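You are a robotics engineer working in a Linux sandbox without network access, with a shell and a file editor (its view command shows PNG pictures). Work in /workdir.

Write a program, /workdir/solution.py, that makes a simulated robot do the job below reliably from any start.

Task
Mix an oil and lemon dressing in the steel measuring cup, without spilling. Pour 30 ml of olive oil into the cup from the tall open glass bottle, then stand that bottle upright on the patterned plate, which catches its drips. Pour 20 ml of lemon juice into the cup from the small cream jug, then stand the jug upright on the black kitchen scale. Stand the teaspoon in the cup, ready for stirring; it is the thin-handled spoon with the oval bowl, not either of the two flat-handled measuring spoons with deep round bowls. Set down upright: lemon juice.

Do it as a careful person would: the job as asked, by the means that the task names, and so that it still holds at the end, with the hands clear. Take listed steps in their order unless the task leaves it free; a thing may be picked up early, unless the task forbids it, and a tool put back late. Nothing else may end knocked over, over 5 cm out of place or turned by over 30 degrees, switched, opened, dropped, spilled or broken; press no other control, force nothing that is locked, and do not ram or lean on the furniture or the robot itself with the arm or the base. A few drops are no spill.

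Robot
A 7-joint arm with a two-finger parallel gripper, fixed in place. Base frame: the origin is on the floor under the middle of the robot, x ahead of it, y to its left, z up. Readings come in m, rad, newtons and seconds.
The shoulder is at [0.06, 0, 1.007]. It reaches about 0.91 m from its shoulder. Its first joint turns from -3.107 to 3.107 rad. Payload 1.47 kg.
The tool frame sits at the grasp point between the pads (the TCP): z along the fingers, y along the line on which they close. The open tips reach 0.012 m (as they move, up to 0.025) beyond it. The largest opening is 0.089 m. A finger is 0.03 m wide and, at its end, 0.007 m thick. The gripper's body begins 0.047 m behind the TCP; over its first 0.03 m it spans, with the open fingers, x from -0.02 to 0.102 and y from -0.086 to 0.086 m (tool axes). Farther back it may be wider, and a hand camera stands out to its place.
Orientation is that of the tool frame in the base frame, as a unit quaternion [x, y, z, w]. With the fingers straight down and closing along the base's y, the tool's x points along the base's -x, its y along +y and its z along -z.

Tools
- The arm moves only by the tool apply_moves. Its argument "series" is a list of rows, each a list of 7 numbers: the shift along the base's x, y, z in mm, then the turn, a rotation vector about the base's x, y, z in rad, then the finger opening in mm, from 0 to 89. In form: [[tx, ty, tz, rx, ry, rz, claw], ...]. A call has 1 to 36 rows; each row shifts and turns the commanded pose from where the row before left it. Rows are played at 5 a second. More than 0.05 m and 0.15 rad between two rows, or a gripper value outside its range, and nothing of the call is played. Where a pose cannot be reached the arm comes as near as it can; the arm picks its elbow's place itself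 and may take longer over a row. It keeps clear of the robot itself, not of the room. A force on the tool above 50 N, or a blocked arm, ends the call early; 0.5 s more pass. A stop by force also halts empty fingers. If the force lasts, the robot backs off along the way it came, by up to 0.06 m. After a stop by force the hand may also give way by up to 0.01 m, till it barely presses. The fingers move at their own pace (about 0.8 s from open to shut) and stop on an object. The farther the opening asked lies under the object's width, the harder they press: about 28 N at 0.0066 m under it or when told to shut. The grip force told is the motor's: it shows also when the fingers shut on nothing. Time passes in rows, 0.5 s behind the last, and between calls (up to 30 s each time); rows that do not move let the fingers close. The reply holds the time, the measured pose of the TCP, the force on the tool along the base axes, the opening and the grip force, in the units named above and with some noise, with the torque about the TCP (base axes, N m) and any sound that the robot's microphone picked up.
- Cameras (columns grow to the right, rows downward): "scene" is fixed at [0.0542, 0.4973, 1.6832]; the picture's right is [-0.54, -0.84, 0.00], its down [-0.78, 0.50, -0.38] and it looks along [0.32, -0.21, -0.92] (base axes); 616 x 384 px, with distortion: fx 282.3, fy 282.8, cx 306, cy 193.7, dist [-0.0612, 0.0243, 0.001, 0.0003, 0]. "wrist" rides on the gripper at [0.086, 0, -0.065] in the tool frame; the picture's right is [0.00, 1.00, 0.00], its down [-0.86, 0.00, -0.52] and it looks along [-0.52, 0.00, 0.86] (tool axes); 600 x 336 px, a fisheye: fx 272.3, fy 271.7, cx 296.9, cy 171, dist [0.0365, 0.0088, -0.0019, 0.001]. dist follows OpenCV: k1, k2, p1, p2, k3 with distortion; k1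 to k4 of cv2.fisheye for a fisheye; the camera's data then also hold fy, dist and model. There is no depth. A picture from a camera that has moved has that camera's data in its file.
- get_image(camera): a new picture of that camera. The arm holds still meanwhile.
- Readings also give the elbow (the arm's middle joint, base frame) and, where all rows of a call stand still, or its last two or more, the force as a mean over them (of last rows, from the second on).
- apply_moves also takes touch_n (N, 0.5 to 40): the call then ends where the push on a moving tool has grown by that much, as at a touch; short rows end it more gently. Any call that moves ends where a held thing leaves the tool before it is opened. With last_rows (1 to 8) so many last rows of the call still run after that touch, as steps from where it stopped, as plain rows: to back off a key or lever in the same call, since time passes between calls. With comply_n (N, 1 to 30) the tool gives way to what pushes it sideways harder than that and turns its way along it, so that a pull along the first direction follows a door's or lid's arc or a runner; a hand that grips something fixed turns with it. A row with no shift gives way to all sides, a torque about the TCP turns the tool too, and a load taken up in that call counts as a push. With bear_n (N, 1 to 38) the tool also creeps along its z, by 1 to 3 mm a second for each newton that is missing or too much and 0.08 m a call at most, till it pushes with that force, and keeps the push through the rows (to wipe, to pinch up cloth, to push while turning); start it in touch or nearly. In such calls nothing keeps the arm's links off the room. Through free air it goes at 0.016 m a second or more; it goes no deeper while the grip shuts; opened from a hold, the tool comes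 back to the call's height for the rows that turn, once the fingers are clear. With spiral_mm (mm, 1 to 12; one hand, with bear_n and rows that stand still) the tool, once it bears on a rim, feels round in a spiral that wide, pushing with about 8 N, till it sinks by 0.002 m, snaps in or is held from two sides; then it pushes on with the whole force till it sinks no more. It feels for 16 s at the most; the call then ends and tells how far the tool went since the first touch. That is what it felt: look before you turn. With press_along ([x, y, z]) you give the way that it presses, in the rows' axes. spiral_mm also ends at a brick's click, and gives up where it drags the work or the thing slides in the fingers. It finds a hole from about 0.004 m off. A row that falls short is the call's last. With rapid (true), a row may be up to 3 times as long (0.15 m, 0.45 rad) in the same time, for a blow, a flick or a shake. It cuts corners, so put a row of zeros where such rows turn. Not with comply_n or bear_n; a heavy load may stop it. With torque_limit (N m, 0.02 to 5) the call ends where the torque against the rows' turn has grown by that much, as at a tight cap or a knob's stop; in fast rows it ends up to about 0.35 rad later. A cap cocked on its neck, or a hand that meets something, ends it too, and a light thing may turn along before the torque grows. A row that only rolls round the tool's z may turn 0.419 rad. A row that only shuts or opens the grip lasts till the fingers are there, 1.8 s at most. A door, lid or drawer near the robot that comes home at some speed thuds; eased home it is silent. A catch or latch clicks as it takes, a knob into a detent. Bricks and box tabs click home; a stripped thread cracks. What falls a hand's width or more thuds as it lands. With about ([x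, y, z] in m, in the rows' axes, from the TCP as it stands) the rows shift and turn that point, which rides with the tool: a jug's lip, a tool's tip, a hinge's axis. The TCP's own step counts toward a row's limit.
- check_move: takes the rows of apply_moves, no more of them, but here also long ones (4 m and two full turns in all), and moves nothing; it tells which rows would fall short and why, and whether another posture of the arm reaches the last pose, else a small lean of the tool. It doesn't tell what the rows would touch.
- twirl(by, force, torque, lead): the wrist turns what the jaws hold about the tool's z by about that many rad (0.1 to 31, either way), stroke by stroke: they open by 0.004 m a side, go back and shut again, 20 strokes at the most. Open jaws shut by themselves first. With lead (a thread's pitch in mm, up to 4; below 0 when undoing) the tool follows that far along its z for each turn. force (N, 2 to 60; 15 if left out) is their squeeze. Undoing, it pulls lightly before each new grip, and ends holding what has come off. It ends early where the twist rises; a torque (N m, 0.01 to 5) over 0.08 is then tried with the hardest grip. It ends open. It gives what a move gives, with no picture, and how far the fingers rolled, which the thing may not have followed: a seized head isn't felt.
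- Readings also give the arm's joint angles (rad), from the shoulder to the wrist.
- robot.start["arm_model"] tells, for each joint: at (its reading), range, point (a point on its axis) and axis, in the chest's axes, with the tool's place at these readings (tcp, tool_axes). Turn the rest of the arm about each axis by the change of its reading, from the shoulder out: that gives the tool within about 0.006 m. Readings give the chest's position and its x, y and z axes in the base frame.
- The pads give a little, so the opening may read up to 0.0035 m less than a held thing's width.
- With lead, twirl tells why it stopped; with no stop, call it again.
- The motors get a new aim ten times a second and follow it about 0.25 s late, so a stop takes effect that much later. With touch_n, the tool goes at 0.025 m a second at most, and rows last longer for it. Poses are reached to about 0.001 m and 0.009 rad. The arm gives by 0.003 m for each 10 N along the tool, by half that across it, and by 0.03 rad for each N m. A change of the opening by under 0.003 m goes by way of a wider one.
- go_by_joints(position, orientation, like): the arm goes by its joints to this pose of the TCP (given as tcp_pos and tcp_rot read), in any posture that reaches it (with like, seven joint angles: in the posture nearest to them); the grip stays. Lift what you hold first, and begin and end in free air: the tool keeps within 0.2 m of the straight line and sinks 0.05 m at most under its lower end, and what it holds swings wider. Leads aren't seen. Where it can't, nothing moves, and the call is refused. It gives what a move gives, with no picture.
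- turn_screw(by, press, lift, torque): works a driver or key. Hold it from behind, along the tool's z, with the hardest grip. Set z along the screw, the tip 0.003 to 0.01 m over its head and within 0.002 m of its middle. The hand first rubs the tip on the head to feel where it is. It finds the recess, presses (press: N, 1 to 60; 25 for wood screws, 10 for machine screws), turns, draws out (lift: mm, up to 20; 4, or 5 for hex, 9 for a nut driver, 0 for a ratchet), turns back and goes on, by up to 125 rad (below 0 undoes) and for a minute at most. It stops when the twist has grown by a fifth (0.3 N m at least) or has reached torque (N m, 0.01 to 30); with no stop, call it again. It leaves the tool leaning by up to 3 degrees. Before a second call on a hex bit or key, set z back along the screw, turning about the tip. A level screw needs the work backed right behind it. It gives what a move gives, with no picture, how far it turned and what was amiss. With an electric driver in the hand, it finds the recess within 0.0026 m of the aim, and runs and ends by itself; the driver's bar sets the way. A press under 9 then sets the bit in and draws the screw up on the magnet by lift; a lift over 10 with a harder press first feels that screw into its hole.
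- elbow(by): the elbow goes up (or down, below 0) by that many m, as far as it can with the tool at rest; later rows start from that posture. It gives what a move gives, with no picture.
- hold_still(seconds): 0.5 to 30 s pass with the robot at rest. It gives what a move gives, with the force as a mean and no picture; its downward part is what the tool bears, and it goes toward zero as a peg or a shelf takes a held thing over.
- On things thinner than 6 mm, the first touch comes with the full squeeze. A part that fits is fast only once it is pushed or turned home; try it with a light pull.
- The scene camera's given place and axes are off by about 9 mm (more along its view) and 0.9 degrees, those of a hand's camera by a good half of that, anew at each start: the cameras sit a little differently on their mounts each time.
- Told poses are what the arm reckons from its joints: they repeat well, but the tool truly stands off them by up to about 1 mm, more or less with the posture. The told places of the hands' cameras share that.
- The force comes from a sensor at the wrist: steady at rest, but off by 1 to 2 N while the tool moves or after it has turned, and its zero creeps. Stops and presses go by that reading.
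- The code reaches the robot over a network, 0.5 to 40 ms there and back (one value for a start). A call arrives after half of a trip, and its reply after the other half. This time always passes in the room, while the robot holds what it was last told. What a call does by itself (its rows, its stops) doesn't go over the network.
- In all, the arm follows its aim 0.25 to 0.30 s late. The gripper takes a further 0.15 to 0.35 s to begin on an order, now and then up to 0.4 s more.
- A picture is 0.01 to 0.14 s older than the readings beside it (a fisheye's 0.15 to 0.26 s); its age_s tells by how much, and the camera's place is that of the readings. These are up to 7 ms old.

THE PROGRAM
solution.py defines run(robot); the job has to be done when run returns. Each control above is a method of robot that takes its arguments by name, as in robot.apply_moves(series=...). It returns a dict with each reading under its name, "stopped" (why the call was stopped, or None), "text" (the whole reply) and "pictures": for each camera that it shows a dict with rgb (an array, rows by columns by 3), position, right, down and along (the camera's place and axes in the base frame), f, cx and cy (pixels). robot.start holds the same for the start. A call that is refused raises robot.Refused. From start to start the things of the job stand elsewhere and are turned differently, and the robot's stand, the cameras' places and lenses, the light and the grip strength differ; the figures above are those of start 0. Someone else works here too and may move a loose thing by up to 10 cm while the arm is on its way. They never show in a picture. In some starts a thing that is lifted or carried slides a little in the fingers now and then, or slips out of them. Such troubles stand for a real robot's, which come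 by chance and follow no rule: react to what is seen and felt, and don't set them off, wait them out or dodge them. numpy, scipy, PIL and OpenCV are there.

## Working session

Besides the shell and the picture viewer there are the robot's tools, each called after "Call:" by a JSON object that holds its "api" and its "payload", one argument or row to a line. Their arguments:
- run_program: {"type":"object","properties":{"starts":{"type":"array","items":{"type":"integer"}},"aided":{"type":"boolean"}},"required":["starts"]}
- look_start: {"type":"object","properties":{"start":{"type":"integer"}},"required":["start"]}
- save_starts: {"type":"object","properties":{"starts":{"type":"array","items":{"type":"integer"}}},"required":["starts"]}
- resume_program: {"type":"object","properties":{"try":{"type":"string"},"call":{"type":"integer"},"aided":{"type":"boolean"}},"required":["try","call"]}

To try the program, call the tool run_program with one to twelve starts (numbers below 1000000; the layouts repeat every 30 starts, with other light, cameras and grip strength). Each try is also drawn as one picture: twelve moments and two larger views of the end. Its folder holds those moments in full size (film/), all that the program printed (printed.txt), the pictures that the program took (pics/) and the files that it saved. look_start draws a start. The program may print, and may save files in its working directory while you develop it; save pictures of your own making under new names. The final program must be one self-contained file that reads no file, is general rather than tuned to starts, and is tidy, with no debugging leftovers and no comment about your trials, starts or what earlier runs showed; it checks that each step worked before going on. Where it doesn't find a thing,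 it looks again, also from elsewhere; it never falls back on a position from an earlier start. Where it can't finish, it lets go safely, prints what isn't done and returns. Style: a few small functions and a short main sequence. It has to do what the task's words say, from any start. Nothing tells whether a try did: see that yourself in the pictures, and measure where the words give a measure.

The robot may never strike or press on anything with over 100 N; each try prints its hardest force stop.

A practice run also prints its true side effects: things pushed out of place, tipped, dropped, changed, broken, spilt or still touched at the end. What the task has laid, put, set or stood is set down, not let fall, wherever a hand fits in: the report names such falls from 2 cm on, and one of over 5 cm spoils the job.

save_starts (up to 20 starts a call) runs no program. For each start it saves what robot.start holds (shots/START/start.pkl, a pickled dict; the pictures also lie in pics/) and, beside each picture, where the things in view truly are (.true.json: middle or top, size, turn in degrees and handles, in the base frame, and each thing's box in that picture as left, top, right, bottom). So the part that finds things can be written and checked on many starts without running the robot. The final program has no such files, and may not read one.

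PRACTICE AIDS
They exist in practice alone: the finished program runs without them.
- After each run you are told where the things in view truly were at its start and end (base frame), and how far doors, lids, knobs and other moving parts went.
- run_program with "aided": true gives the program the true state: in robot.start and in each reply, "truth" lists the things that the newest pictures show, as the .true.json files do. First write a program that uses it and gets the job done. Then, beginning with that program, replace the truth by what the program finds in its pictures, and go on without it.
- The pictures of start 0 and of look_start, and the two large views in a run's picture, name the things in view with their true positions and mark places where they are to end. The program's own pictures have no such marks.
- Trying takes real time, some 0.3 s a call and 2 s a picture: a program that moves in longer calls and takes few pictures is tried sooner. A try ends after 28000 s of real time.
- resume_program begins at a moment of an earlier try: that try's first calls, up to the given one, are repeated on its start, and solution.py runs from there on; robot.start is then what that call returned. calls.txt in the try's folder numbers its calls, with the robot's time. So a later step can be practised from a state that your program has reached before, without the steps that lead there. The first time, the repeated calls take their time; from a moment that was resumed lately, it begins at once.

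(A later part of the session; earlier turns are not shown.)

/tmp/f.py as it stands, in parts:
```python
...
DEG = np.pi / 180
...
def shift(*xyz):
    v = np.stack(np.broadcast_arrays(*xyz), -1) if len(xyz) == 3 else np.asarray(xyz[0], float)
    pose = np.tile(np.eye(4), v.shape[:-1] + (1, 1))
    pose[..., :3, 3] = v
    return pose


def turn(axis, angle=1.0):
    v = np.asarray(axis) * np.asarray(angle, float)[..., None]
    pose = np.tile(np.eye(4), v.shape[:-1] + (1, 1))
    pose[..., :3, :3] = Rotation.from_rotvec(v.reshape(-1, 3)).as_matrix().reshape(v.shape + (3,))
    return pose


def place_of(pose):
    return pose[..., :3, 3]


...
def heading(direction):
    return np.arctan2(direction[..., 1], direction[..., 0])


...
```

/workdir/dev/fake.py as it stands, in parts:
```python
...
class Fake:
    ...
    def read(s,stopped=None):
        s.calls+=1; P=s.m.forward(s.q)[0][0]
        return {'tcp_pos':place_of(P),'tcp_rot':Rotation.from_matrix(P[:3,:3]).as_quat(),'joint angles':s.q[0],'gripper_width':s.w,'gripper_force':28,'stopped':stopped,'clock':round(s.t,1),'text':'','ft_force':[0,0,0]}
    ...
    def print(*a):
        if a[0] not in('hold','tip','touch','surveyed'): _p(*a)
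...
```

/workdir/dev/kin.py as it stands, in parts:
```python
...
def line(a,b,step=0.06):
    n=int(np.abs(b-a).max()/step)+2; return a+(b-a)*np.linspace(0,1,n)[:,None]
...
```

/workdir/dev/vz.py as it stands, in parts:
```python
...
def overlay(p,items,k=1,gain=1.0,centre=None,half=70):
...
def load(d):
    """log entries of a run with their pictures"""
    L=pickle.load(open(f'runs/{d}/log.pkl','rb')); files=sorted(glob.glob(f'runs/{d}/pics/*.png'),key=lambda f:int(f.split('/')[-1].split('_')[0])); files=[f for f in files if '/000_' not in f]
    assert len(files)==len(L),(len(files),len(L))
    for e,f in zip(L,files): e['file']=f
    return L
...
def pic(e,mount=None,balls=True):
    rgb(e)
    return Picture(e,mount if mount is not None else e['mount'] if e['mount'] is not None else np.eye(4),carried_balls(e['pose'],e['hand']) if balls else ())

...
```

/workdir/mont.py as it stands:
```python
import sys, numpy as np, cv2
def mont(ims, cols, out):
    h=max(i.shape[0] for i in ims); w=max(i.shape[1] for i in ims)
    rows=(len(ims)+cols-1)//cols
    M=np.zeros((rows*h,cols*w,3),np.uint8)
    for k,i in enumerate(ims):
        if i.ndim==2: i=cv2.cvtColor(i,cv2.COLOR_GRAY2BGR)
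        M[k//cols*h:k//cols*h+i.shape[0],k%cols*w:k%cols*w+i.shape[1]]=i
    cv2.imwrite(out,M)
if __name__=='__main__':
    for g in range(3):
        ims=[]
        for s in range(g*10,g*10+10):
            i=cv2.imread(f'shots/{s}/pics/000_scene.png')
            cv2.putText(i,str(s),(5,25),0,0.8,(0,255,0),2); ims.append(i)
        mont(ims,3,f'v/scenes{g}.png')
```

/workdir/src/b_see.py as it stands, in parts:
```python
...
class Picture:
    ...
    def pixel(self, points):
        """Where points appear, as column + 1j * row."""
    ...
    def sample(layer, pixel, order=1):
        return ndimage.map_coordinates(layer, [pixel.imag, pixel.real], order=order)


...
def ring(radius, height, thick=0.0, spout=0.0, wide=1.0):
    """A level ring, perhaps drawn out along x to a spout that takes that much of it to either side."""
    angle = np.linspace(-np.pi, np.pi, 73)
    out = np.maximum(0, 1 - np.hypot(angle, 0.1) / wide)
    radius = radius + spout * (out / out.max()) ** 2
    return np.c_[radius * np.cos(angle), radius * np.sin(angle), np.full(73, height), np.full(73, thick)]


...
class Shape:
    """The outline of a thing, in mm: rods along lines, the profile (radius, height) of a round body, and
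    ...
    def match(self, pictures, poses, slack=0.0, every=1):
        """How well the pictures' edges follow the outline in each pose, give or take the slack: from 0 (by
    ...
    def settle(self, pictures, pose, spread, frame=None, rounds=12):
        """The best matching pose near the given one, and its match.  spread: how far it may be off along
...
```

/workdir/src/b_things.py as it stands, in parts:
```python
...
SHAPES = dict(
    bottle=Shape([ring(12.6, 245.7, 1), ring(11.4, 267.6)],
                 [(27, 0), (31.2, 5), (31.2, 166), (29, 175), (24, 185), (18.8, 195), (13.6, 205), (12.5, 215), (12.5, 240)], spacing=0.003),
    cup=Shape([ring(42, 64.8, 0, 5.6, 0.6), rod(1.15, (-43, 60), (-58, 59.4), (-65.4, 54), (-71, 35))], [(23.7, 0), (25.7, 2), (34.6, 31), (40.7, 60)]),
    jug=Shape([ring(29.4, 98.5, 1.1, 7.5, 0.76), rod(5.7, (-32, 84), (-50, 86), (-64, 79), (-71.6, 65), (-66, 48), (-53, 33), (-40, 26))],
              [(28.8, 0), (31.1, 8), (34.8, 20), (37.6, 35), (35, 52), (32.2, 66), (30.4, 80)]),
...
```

View /workdir/v/s.png

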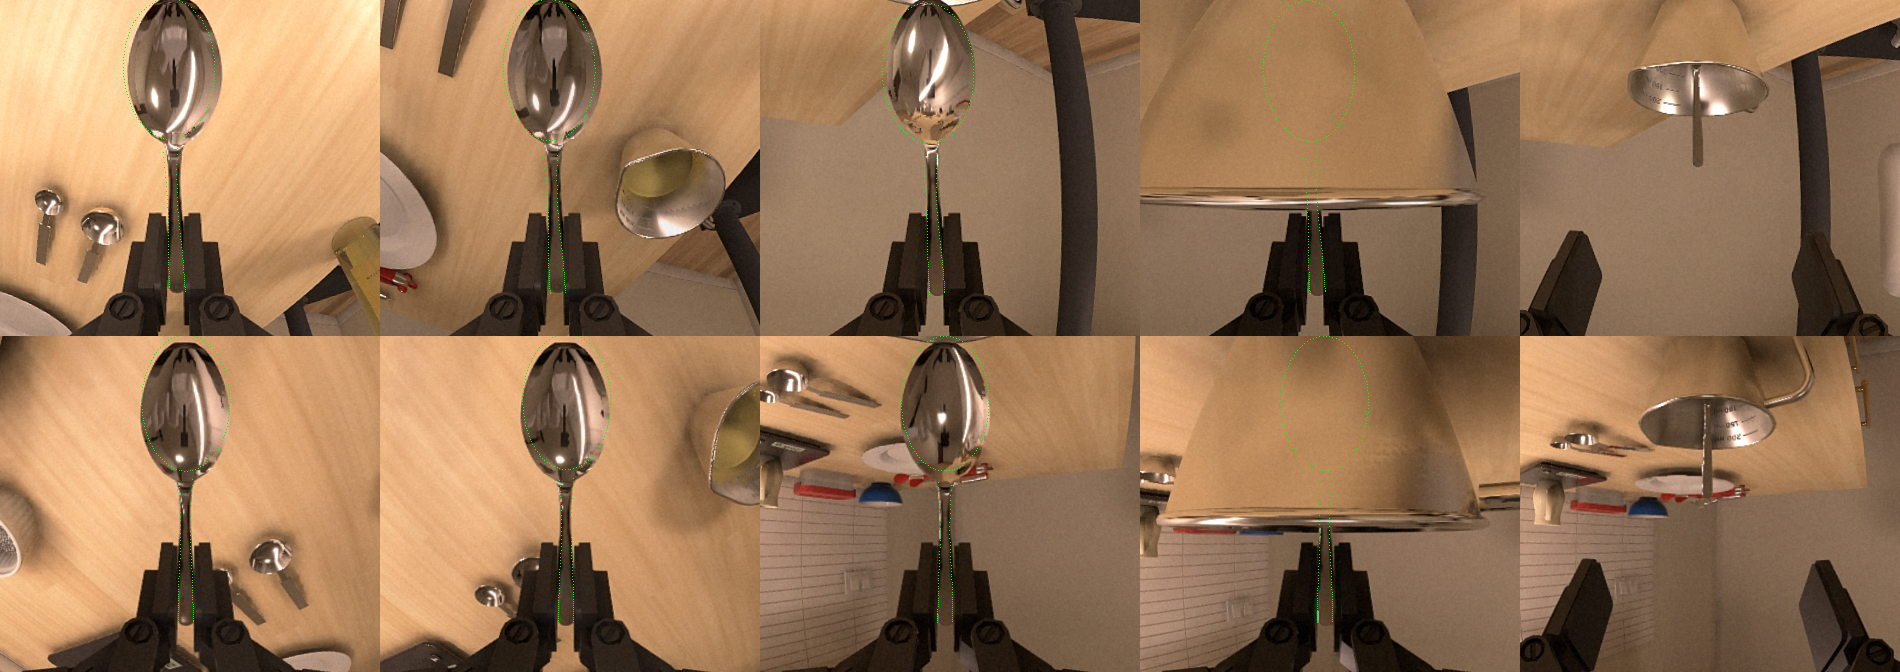

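```bash
cd /workdir && cat > dev/lev.py <<'E'
exec(open('/workdir/dev/vz.py').read())
DB=pickle.load(open('dev/db.pkl','rb'))
def wall(h): return 0.0269+0.2206*h
def seqs(d):
    out={}
    for e in DB[d]:
        if e['tag']=='pour/dose': out.setdefault(e['held'],[]).append(e)
    return out
def cupfit(e):
    p=pic(e); R=[SHAPES['cup'].settle([p],e['true']['cup'],[.002,.002,0,0,0,.03]) for _ in range(2)]; return p,*max(R,key=lambda r:r[1])
def unwrap(p,cup,H,A):
    far=heading(place_of(cup)-p.position); a=far+A[None]; h=H[:,None]+0*a
    return p.pixel(place_of(cup)+np.stack([wall(h)*np.cos(a),wall(h)*np.sin(a),h],-1))
E
cat > /tmp/a.py <<'E'
exec(open('/workdir/dev/lev.py').read())
rows=[]
for d in sys.argv[1:]:
    for n,E in seqs(d).items():
        row=[]
        for e in E[-5:]:
            p,cup,m=cupfit(e); H=np.arange(32,-4,-.2)/1000; A=np.linspace(-130,130,300)*DEG; z=unwrap(p,cup,H,A)
            im=cv2.remap(e['rgb'][...,::-1],z.real.astype('f4'),z.imag.astype('f4'),cv2.INTER_CUBIC); im=np.clip(im*(130/np.mean(im)),0,255).astype('u1')
            for h in range(0,32,5): im[int((32-h)/.2),:8]=(0,0,255); im[int((32-h)/.2),146:154]=(0,0,255)
            row.append(im)
        c=overlay(p,[(SHAPES['cup'],cup,(0,255,0))],1,1.2,place_of(cup)+.04*Z,90); cv2.putText(c,d[:3]+'_'+d[9:]+n[0],(2,12),0,.45,(0,0,255)); rows.append(np.hstack(row+[c]))
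cv2.imwrite('v/s.png',np.vstack(rows))
E
python3 /tmp/a.py 009_start2 009_start3 009_start4 009_start11 009_start13
```

```text
(no output)
```

View /workdir/v/s.png

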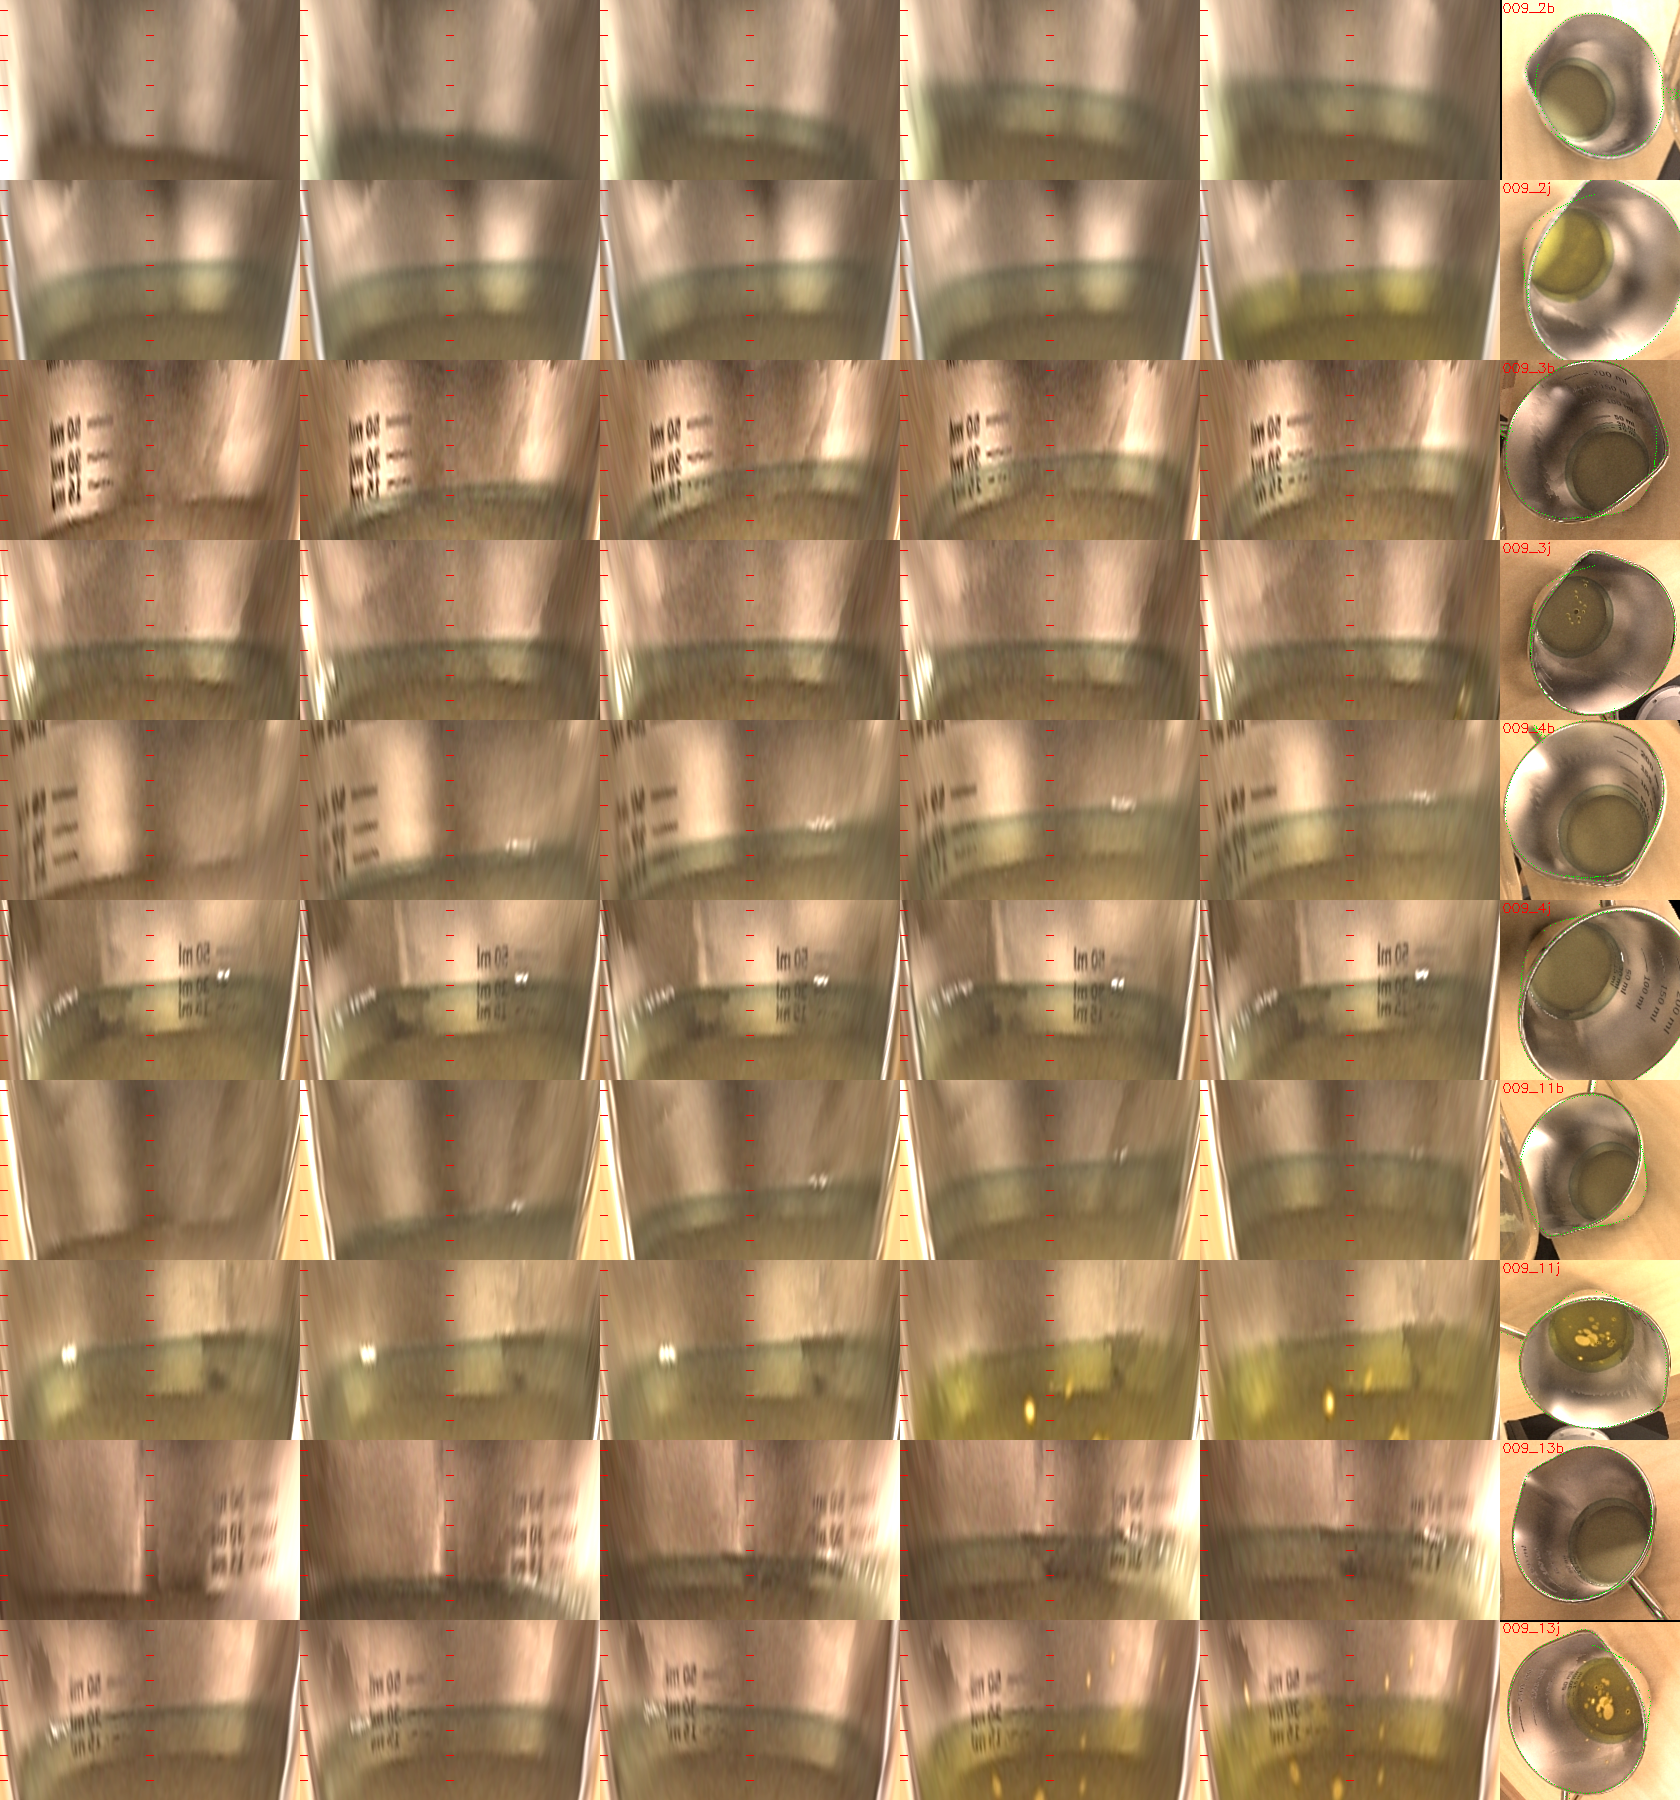

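```bash
cd /workdir && cat > /tmp/a.py <<'E'
exec(open('/workdir/dev/lev.py').read())
ims=[]
for d,n,k in (('009_start3','bottle',0),('009_start4','bottle',0),('009_start13','bottle',0),('011_start3','jug',0),('011_start4','jug',-1),('011_start9','jug',-1)):
    e=seqs(d)[n][k]; p,cup,m=cupfit(e); print(m,vec(inv(e['true']['cup'])@cup).round(1))
    ims.append(overlay(p,[(SHAPES['cup'],cup,(0,255,0))],3,1.3,place_of(cup)+.045*Z,105))
mont(ims,3,'v/s.png')
E
python3 /tmp/a.py
```

```text
0.5006513537867398 [-0.3 -0.1  0.   0.   0.   1.5]
0.6958284247700087 [-0.   0.4  0.   0.   0.  -0.7]
0.7448331337624771 [ 1.4 -0.8  0.   0.   0.  -2.1]
0.5801150486481466 [-0.5 -0.1  0.   0.   0.  -0.9]
0.6361532098246392 [-0.1 -0.1  0.   0.   0.  -0.3]
0.7456015676696988 [0.5 1.2 0.  0.  0.  0.5]
```

View /workdir/v/s.png

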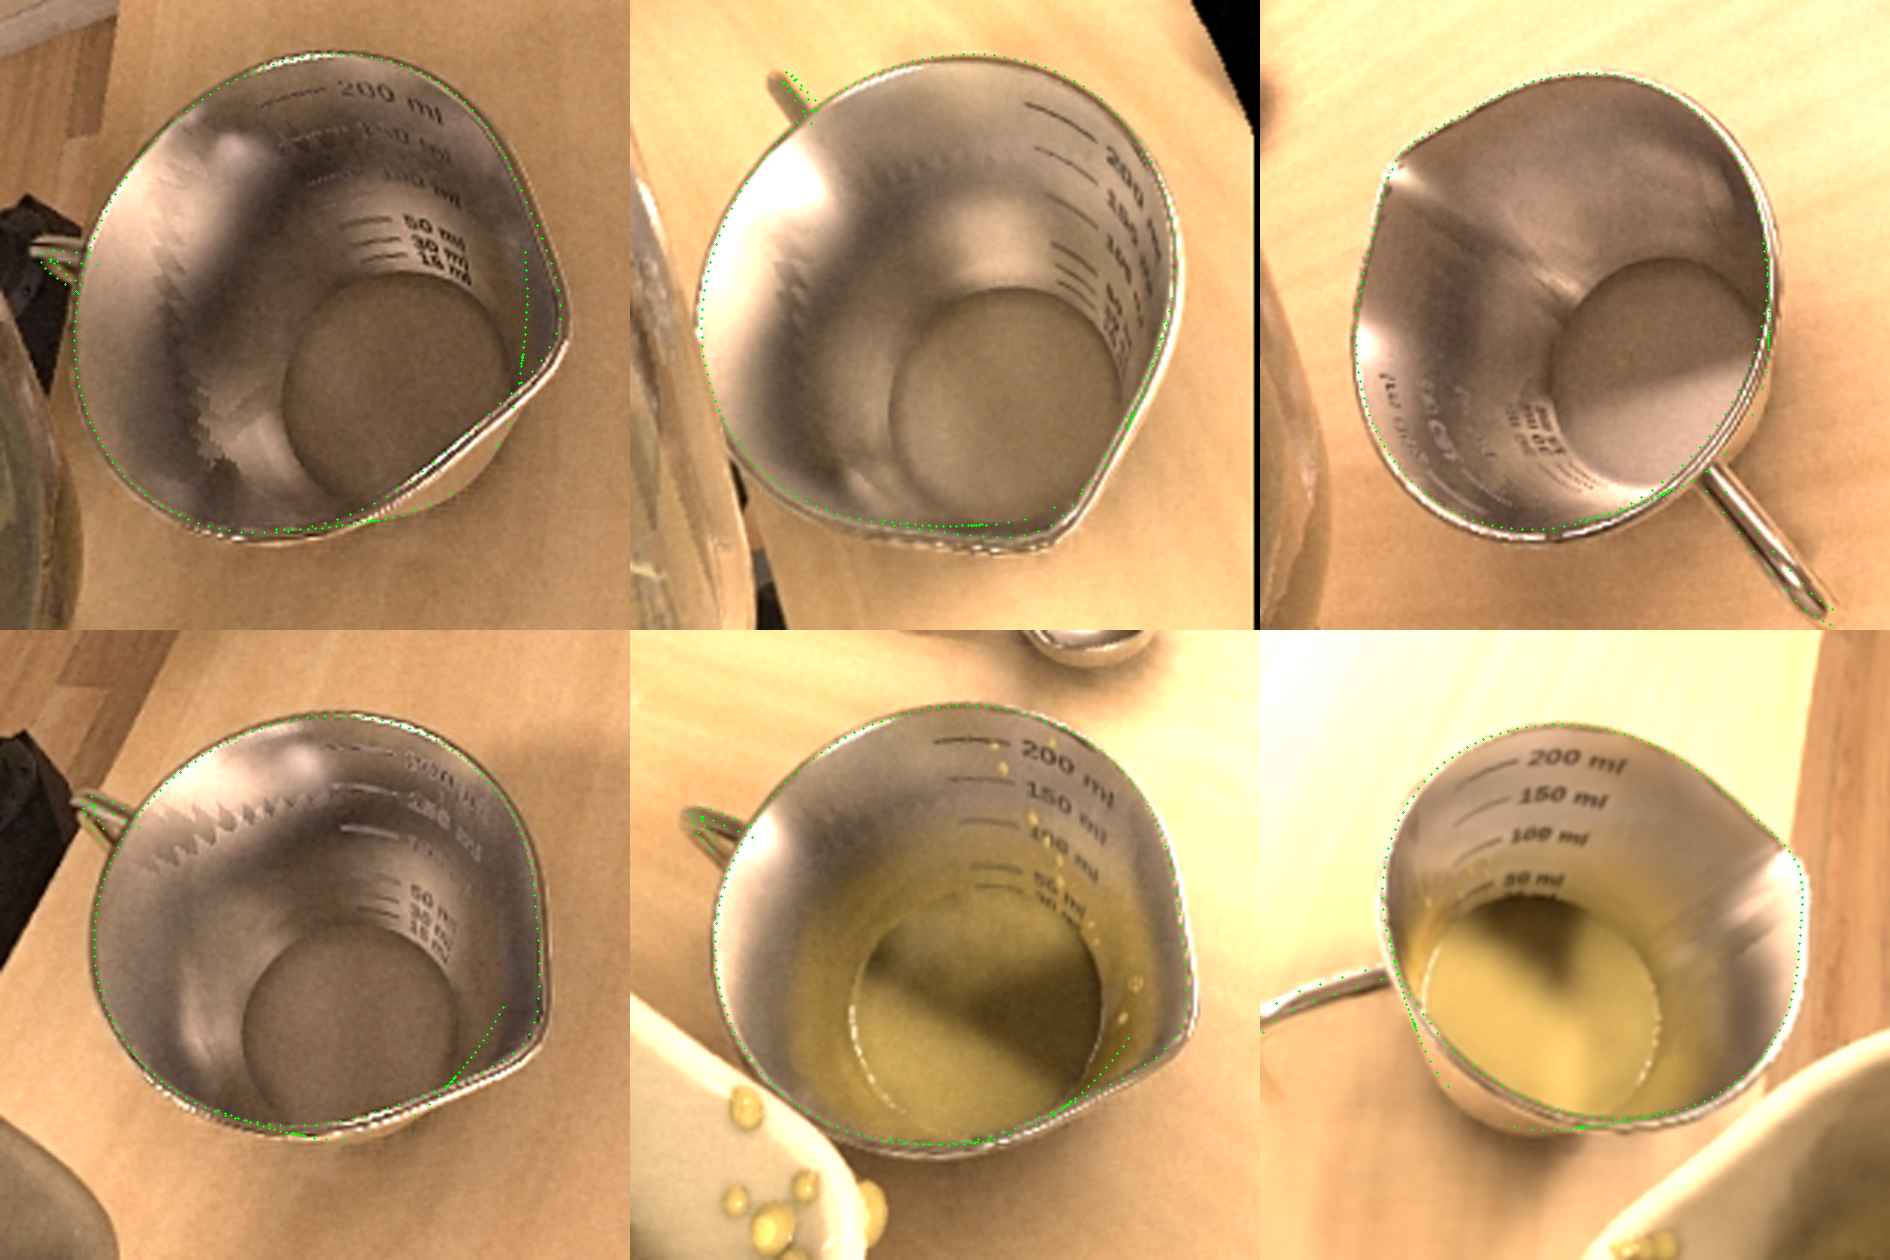

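```bash
cd /workdir && cat >> dev/lev.py <<'E'
ARC=Shape([ring(30,0)[16:57]],spacing=0.001)
def circles(p,c,h,r,dx=0,dy=0,slack=0):
    h,r,dx,dy=[np.ravel(x) for x in np.broadcast_arrays(h,r,dx,dy)]
    P=shift(c)@turn(Z,heading(c-p.position))@shift(dx,dy,h); P[:,:3,:2]*=(r/.03)[:,None,None]
    return ARC.match([p],P,slack),P
E
cat > /tmp/a.py <<'E'
exec(open('/workdir/dev/lev.py').read())
G={'011_start1':22,'011_start3':27,'011_start4':23,'011_start5':23,'011_start7':37,'011_start9':27,'011_start15':37,'011_start22':39,'011_start27':35}
ims=[]
for d in DB:
    if d[:3] not in('009','011'): continue
    E=seqs(d).get('bottle' if d[:3]=='009' else 'jug')
    if not E: continue
    p,cup,m=cupfit(E[0]); c=place_of(cup); ray=c-p.position
    r,dx,dy=np.mgrid[.023:.029:.0002,-.004:.004:.0003,-.003:.003:.0003].reshape(3,-1); s,P=circles(p,c,.0015,r,dx,dy); k=s.argmax(); c=place_of(P[k])-.0015*Z
    print(d,'el %.0f d %.0f floor r %.1f dx %.1f dy %.1f s %.2f |'%(np.arcsin(-ray[2]/norm(ray))/DEG,norm(ray)*1e3,r[k]*1e3,dx[k]*1e3,dy[k]*1e3,s[k]),end=' ')
    for e in E[-3:]:
        p=pic(e); h,r=np.mgrid[.003:.024:.0001,-.002:.002:.0001].reshape(2,-1); r=r+.0255+.28*h; s,P=circles(p,c,h,r); k=s.argmax()
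        print('h %.1f r %.1f s %.2f |'%(h[k]*1e3,r[k]*1e3,s[k]),end=' ')
    ims.append(overlay(p,[(ARC,P[k],(0,0,255))],2.5,1.3,c+.015*Z,58)); print(G.get(d,''))
mont(ims,6,'v/s.png')
E
OMP_NUM_THREADS=1 python3 /tmp/a.py
```

```text
009_start10 el 64 d 211 floor r 26.6 dx 0.5 dy 0.6 s 0.64 | h 9.9 r 27.8 s 0.65 | h 12.2 r 29.6 s 0.66 | h 13.3 r 29.7 s 0.69 | 
009_start11 el 63 d 226 floor r 25.6 dx 2.6 dy -2.1 s 0.59 | h 4.8 r 24.9 s 0.45 | h 6.1 r 25.5 s 0.41 | h 5.7 r 25.7 s 0.39 | 
009_start13 el 67 d 215 floor r 27.4 dx -0.4 dy -0.3 s 0.63 | h 11.6 r 27.8 s 0.69 | h 15.1 r 28.9 s 0.61 | h 16.3 r 29.1 s 0.64 | 
009_start15 el 68 d 219 floor r 27.6 dx -0.1 dy -0.3 s 0.72 | h 5.5 r 28.5 s 0.65 | h 10.3 r 29.5 s 0.56 | h 12.6 r 29.5 s 0.60 | 
009_start2 el 68 d 230 floor r 27.2 dx 1.1 dy -0.6 s 0.70 | h 11.6 r 28.1 s 0.76 | h 15.1 r 29.4 s 0.75 | h 15.8 r 29.7 s 0.76 | 
009_start22 el 64 d 207 floor r 25.8 dx 1.1 dy -2.4 s 0.56 | h 3.2 r 26.2 s 0.45 | h 6.0 r 25.2 s 0.42 | h 6.2 r 25.2 s 0.43 | 
009_start27 el 67 d 226 floor r 25.6 dx 2.6 dy 1.2 s 0.79 | h 9.1 r 27.9 s 0.74 | h 11.0 r 29.1 s 0.73 | h 11.6 r 29.4 s 0.72 | 
009_start3 el 65 d 198 floor r 27.4 dx 2.0 dy 0.3 s 0.66 | h 8.8 r 29.0 s 0.61 | h 4.5 r 27.0 s 0.52 | h 4.7 r 27.0 s 0.48 | 
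009_start4 el 66 d 202 floor r 25.6 dx 0.5 dy -0.3 s 0.59 | h 7.6 r 29.5 s 0.51 | h 4.5 r 25.9 s 0.50 | h 6.3 r 25.6 s 0.49 | 
009_start5 el 64 d 212 floor r 26.0 dx 0.8 dy -2.1 s 0.53 | h 3.0 r 26.1 s 0.43 | h 6.2 r 25.2 s 0.34 | h 6.8 r 25.4 s 0.37 | 
009_start7 el 60 d 247 floor r 26.8 dx 1.1 dy -0.0 s 0.67 | h 6.6 r 26.2 s 0.69 | h 7.3 r 27.8 s 0.61 | h 8.0 r 27.3 s 0.60 | 
009_start9 el 64 d 229 floor r 25.6 dx 2.0 dy -0.9 s 0.64 | h 3.0 r 25.0 s 0.57 | h 3.0 r 25.8 s 0.55 | h 9.2 r 26.4 s 0.56 | 
011_start1 el 66 d 215 floor r 27.4 dx -0.1 dy -0.6 s 0.79 | h 4.3 r 28.6 s 0.58 | h 8.7 r 29.1 s 0.57 | h 12.9 r 29.7 s 0.65 | 22
011_start15 el 59 d 243 floor r 25.0 dx 3.8 dy 1.2 s 0.52 | h 10.0 r 27.8 s 0.42 | h 12.6 r 29.1 s 0.45 | h 15.8 r 29.5 s 0.48 | 37
011_start22 el 65 d 220 floor r 25.0 dx 2.3 dy -0.3 s 0.69 | h 8.3 r 29.7 s 0.58 | h 11.6 r 30.6 s 0.60 | h 14.5 r 31.5 s 0.58 | 39
011_start27 el 68 d 221 floor r 27.4 dx 0.8 dy -0.6 s 0.80 | h 7.6 r 26.1 s 0.74 | h 13.7 r 28.0 s 0.68 | h 18.9 r 29.2 s 0.58 | 35
011_start3 el 67 d 218 floor r 27.4 dx 0.8 dy 0.6 s 0.67 | h 3.1 r 28.0 s 0.60 | h 8.2 r 28.7 s 0.51 | h 13.8 r 29.8 s 0.46 | 27
011_start4 el 69 d 212 floor r 27.4 dx -0.7 dy -0.0 s 0.75 | h 9.6 r 26.2 s 0.52 | h 13.6 r 27.3 s 0.49 | h 17.5 r 28.4 s 0.39 | 23
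011_start5 el 64 d 221 floor r 27.0 dx 0.5 dy 0.3 s 0.61 | h 5.5 r 26.5 s 0.82 | h 8.2 r 29.3 s 0.68 | h 11.6 r 30.0 s 0.71 | 23
011_start7 el 68 d 220 floor r 27.2 dx -0.1 dy -0.3 s 0.79 | h 14.7 r 27.6 s 0.69 | h 18.1 r 28.6 s 0.73 | h 20.5 r 29.2 s 0.67 | 37
011_start9 el 65 d 217 floor r 27.8 dx -0.1 dy -0.3 s 0.70 | h 7.0 r 28.6 s 0.71 | h 10.9 r 29.5 s 0.71 | h 13.7 r 30.2 s 0.68 | 27
```

View /workdir/v/s.png

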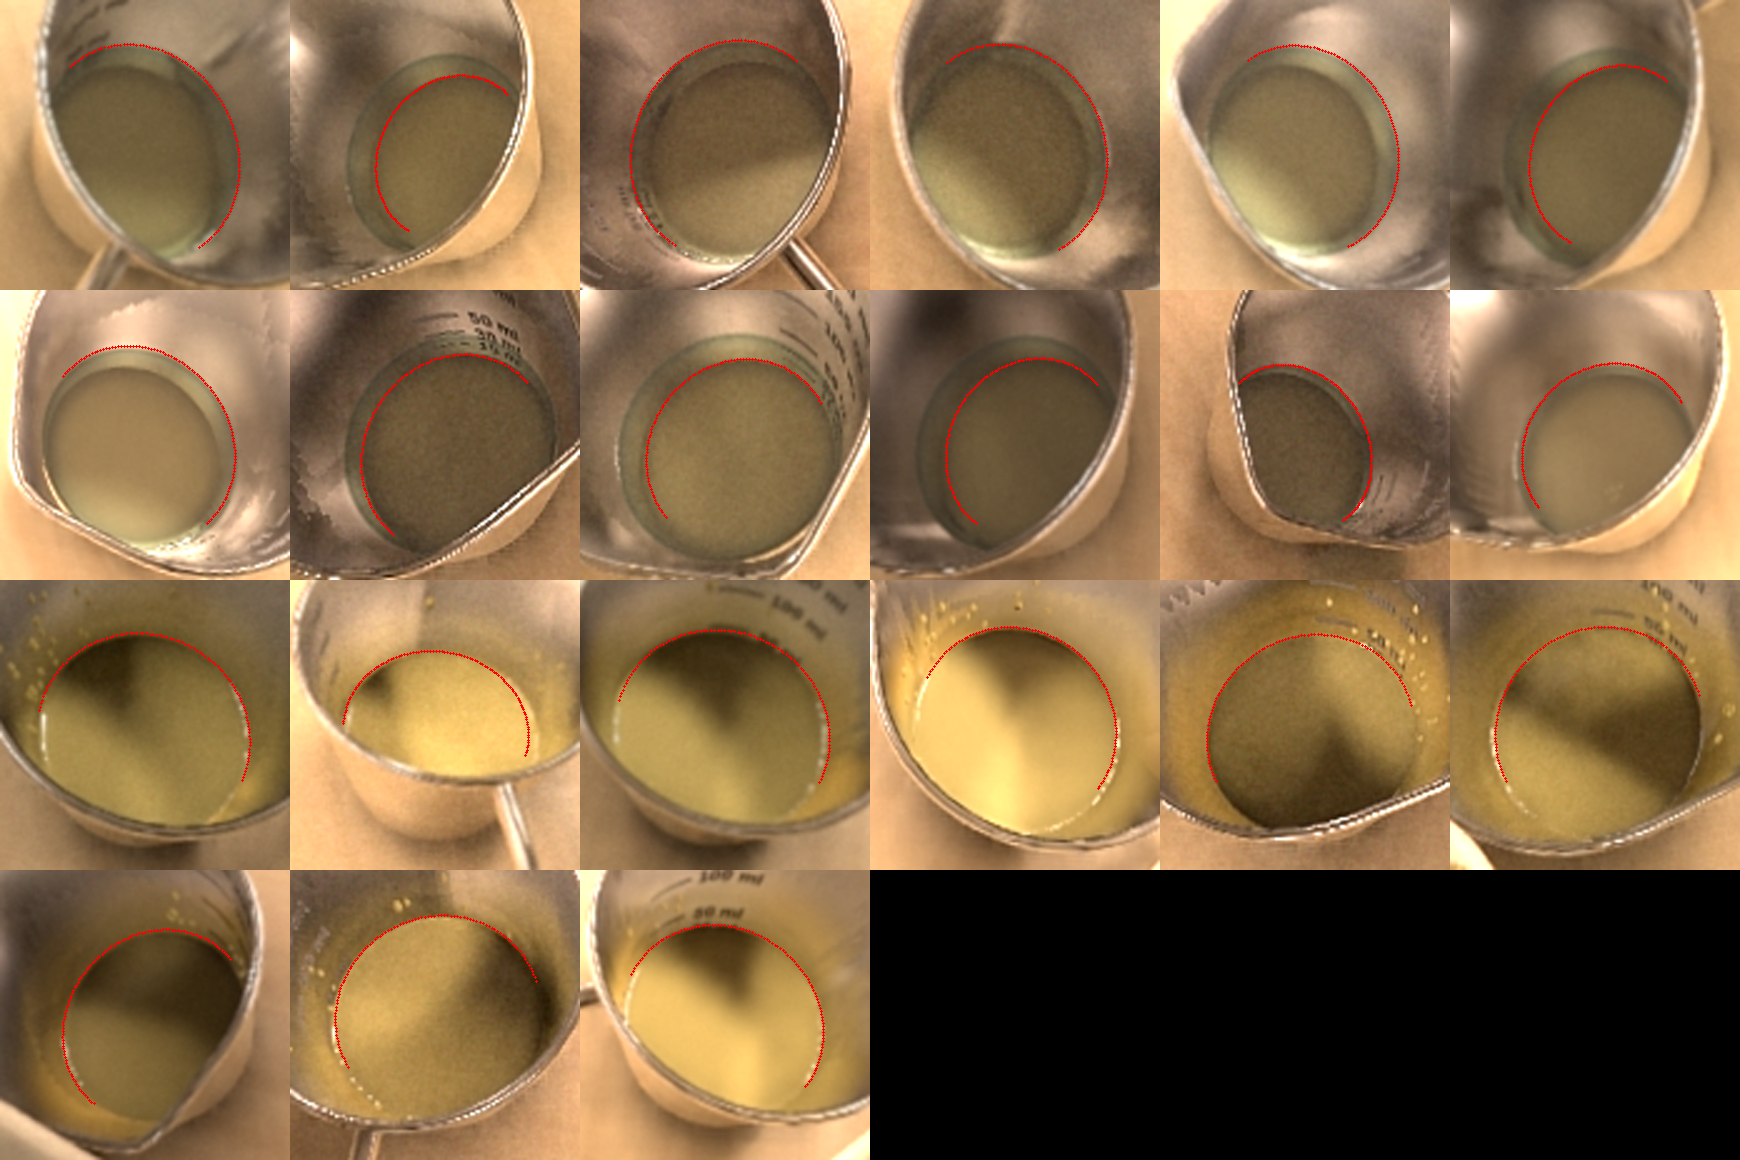

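```bash
cd /workdir && cat >> dev/lev.py <<'E'
def wall(h): return 0.0265+0.2206*(h-.0015)
def band(p,c,h,A,sig=.7):
    """log colours on the wall; c (...,3) centres"""
    a=heading(np.mean(c.reshape(-1,3),0)-p.position)+A; h=np.asarray(h)[...,None]+0*a
    z=p.pixel(c[...,None,None,:]+np.stack([wall(h)*np.cos(a),wall(h)*np.sin(a),h],-1))
    return np.stack([ndimage.map_coordinates(p.colour[...,k],[z.imag,z.real],order=1) for k in range(3)],-1)
def valley(p,c,w=.0014,span=80):
    dx,dy=np.mgrid[-.004:.004:.0001,-.003:.003:.0002].reshape(2,-1); C=place_of(shift(c)@turn(Z,heading(c-p.position))@shift(dx,dy,0))
    a=heading(c-p.position)+np.linspace(-span,span,60)*DEG; r=wall(.0015)+np.array([-w,0,w])[:,None]
    z=p.pixel(C[:,None,None]+np.stack([r*np.cos(a),r*np.sin(a),0*r*a+.0015],-1)); g=p.sample(p.colour.mean(2),z)
    s=np.tanh((np.minimum(g[:,0],g[:,2])-g[:,1])/.1).mean(1); k=s.argmax(); return C[k],s[k],dx[k],dy[k]
def plot(curves,x,w=420,h=200,title=''):
    im=np.full((h,w,3),255,'u1')
    for t in np.arange(np.ceil(x[0]/5)*5,x[-1],5): u=int((t-x[0])/(x[-1]-x[0])*w); cv2.line(im,(u,0),(u,h),(220,220,220)); cv2.putText(im,'%d'%t,(u,h-3),0,.35,(0,0,0))
    for y,col in curves: cv2.polylines(im,[np.c_[(x-x[0])/(x[-1]-x[0])*w,h/2-y*h/2].astype('i4')],False,col,1,cv2.LINE_AA)
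    cv2.putText(im,title,(2,11),0,.4,(0,0,0)); return im
E
cat > /tmp/a.py <<'E'
exec(open('/workdir/dev/lev.py').read())
ims=[]; H=np.arange(-.005,.024,.0001); A=np.linspace(-60,60,80)*DEG; COL=[(0,0,0),(255,0,0),(0,160,0),(0,0,255),(200,0,200)]
for d in DB:
    if d[:3] not in('009',) or d[9:] in('7','9','15'): continue
    S=seqs(d)
    E=S['bottle']; p,cup,m=cupfit(E[0]); c,s,dx,dy=valley(p,place_of(cup)); B=[band(pic(e),c,H,A) for e in E[-5:]]
    t='%s dx %.1f dy %.1f s %.2f'%(d,dx*1e3,dy*1e3,s)
    ims.append(plot([((b.mean((1,2))-b.mean())*3,k) for b,k in zip(B,COL)],H*1e3,title=t))
    f=lambda b,w:(b@w).mean(1)-(b@w)[-20:].mean()
    ims.append(plot([(f(b,np.array([-1,1,0]))*8-.6,k) for b,k in zip(B,COL)],H*1e3,title='G-R'))
    ims.append(plot([(f(b,np.array([0,1,-1]))*5-.6,k) for b,k in zip(B,COL)],H*1e3,title='G-B'))
    if 'jug' in S:
        E=S['jug']; p,cup,m=cupfit(E[0]); B=[band(pic(e),place_of(cup),H,A) for e in E[-5:]]
        ims.append(plot([(f(b,np.array([-1,1,0]))*8-.6,k) for b,k in zip(B,COL)],H*1e3,title='juice G-R'))
    else: ims.append(ims[-1]*0)
mont(ims,4,'v/s.png')
E
OMP_NUM_THREADS=1 python3 /tmp/a.py
```

```text
(no output)
```

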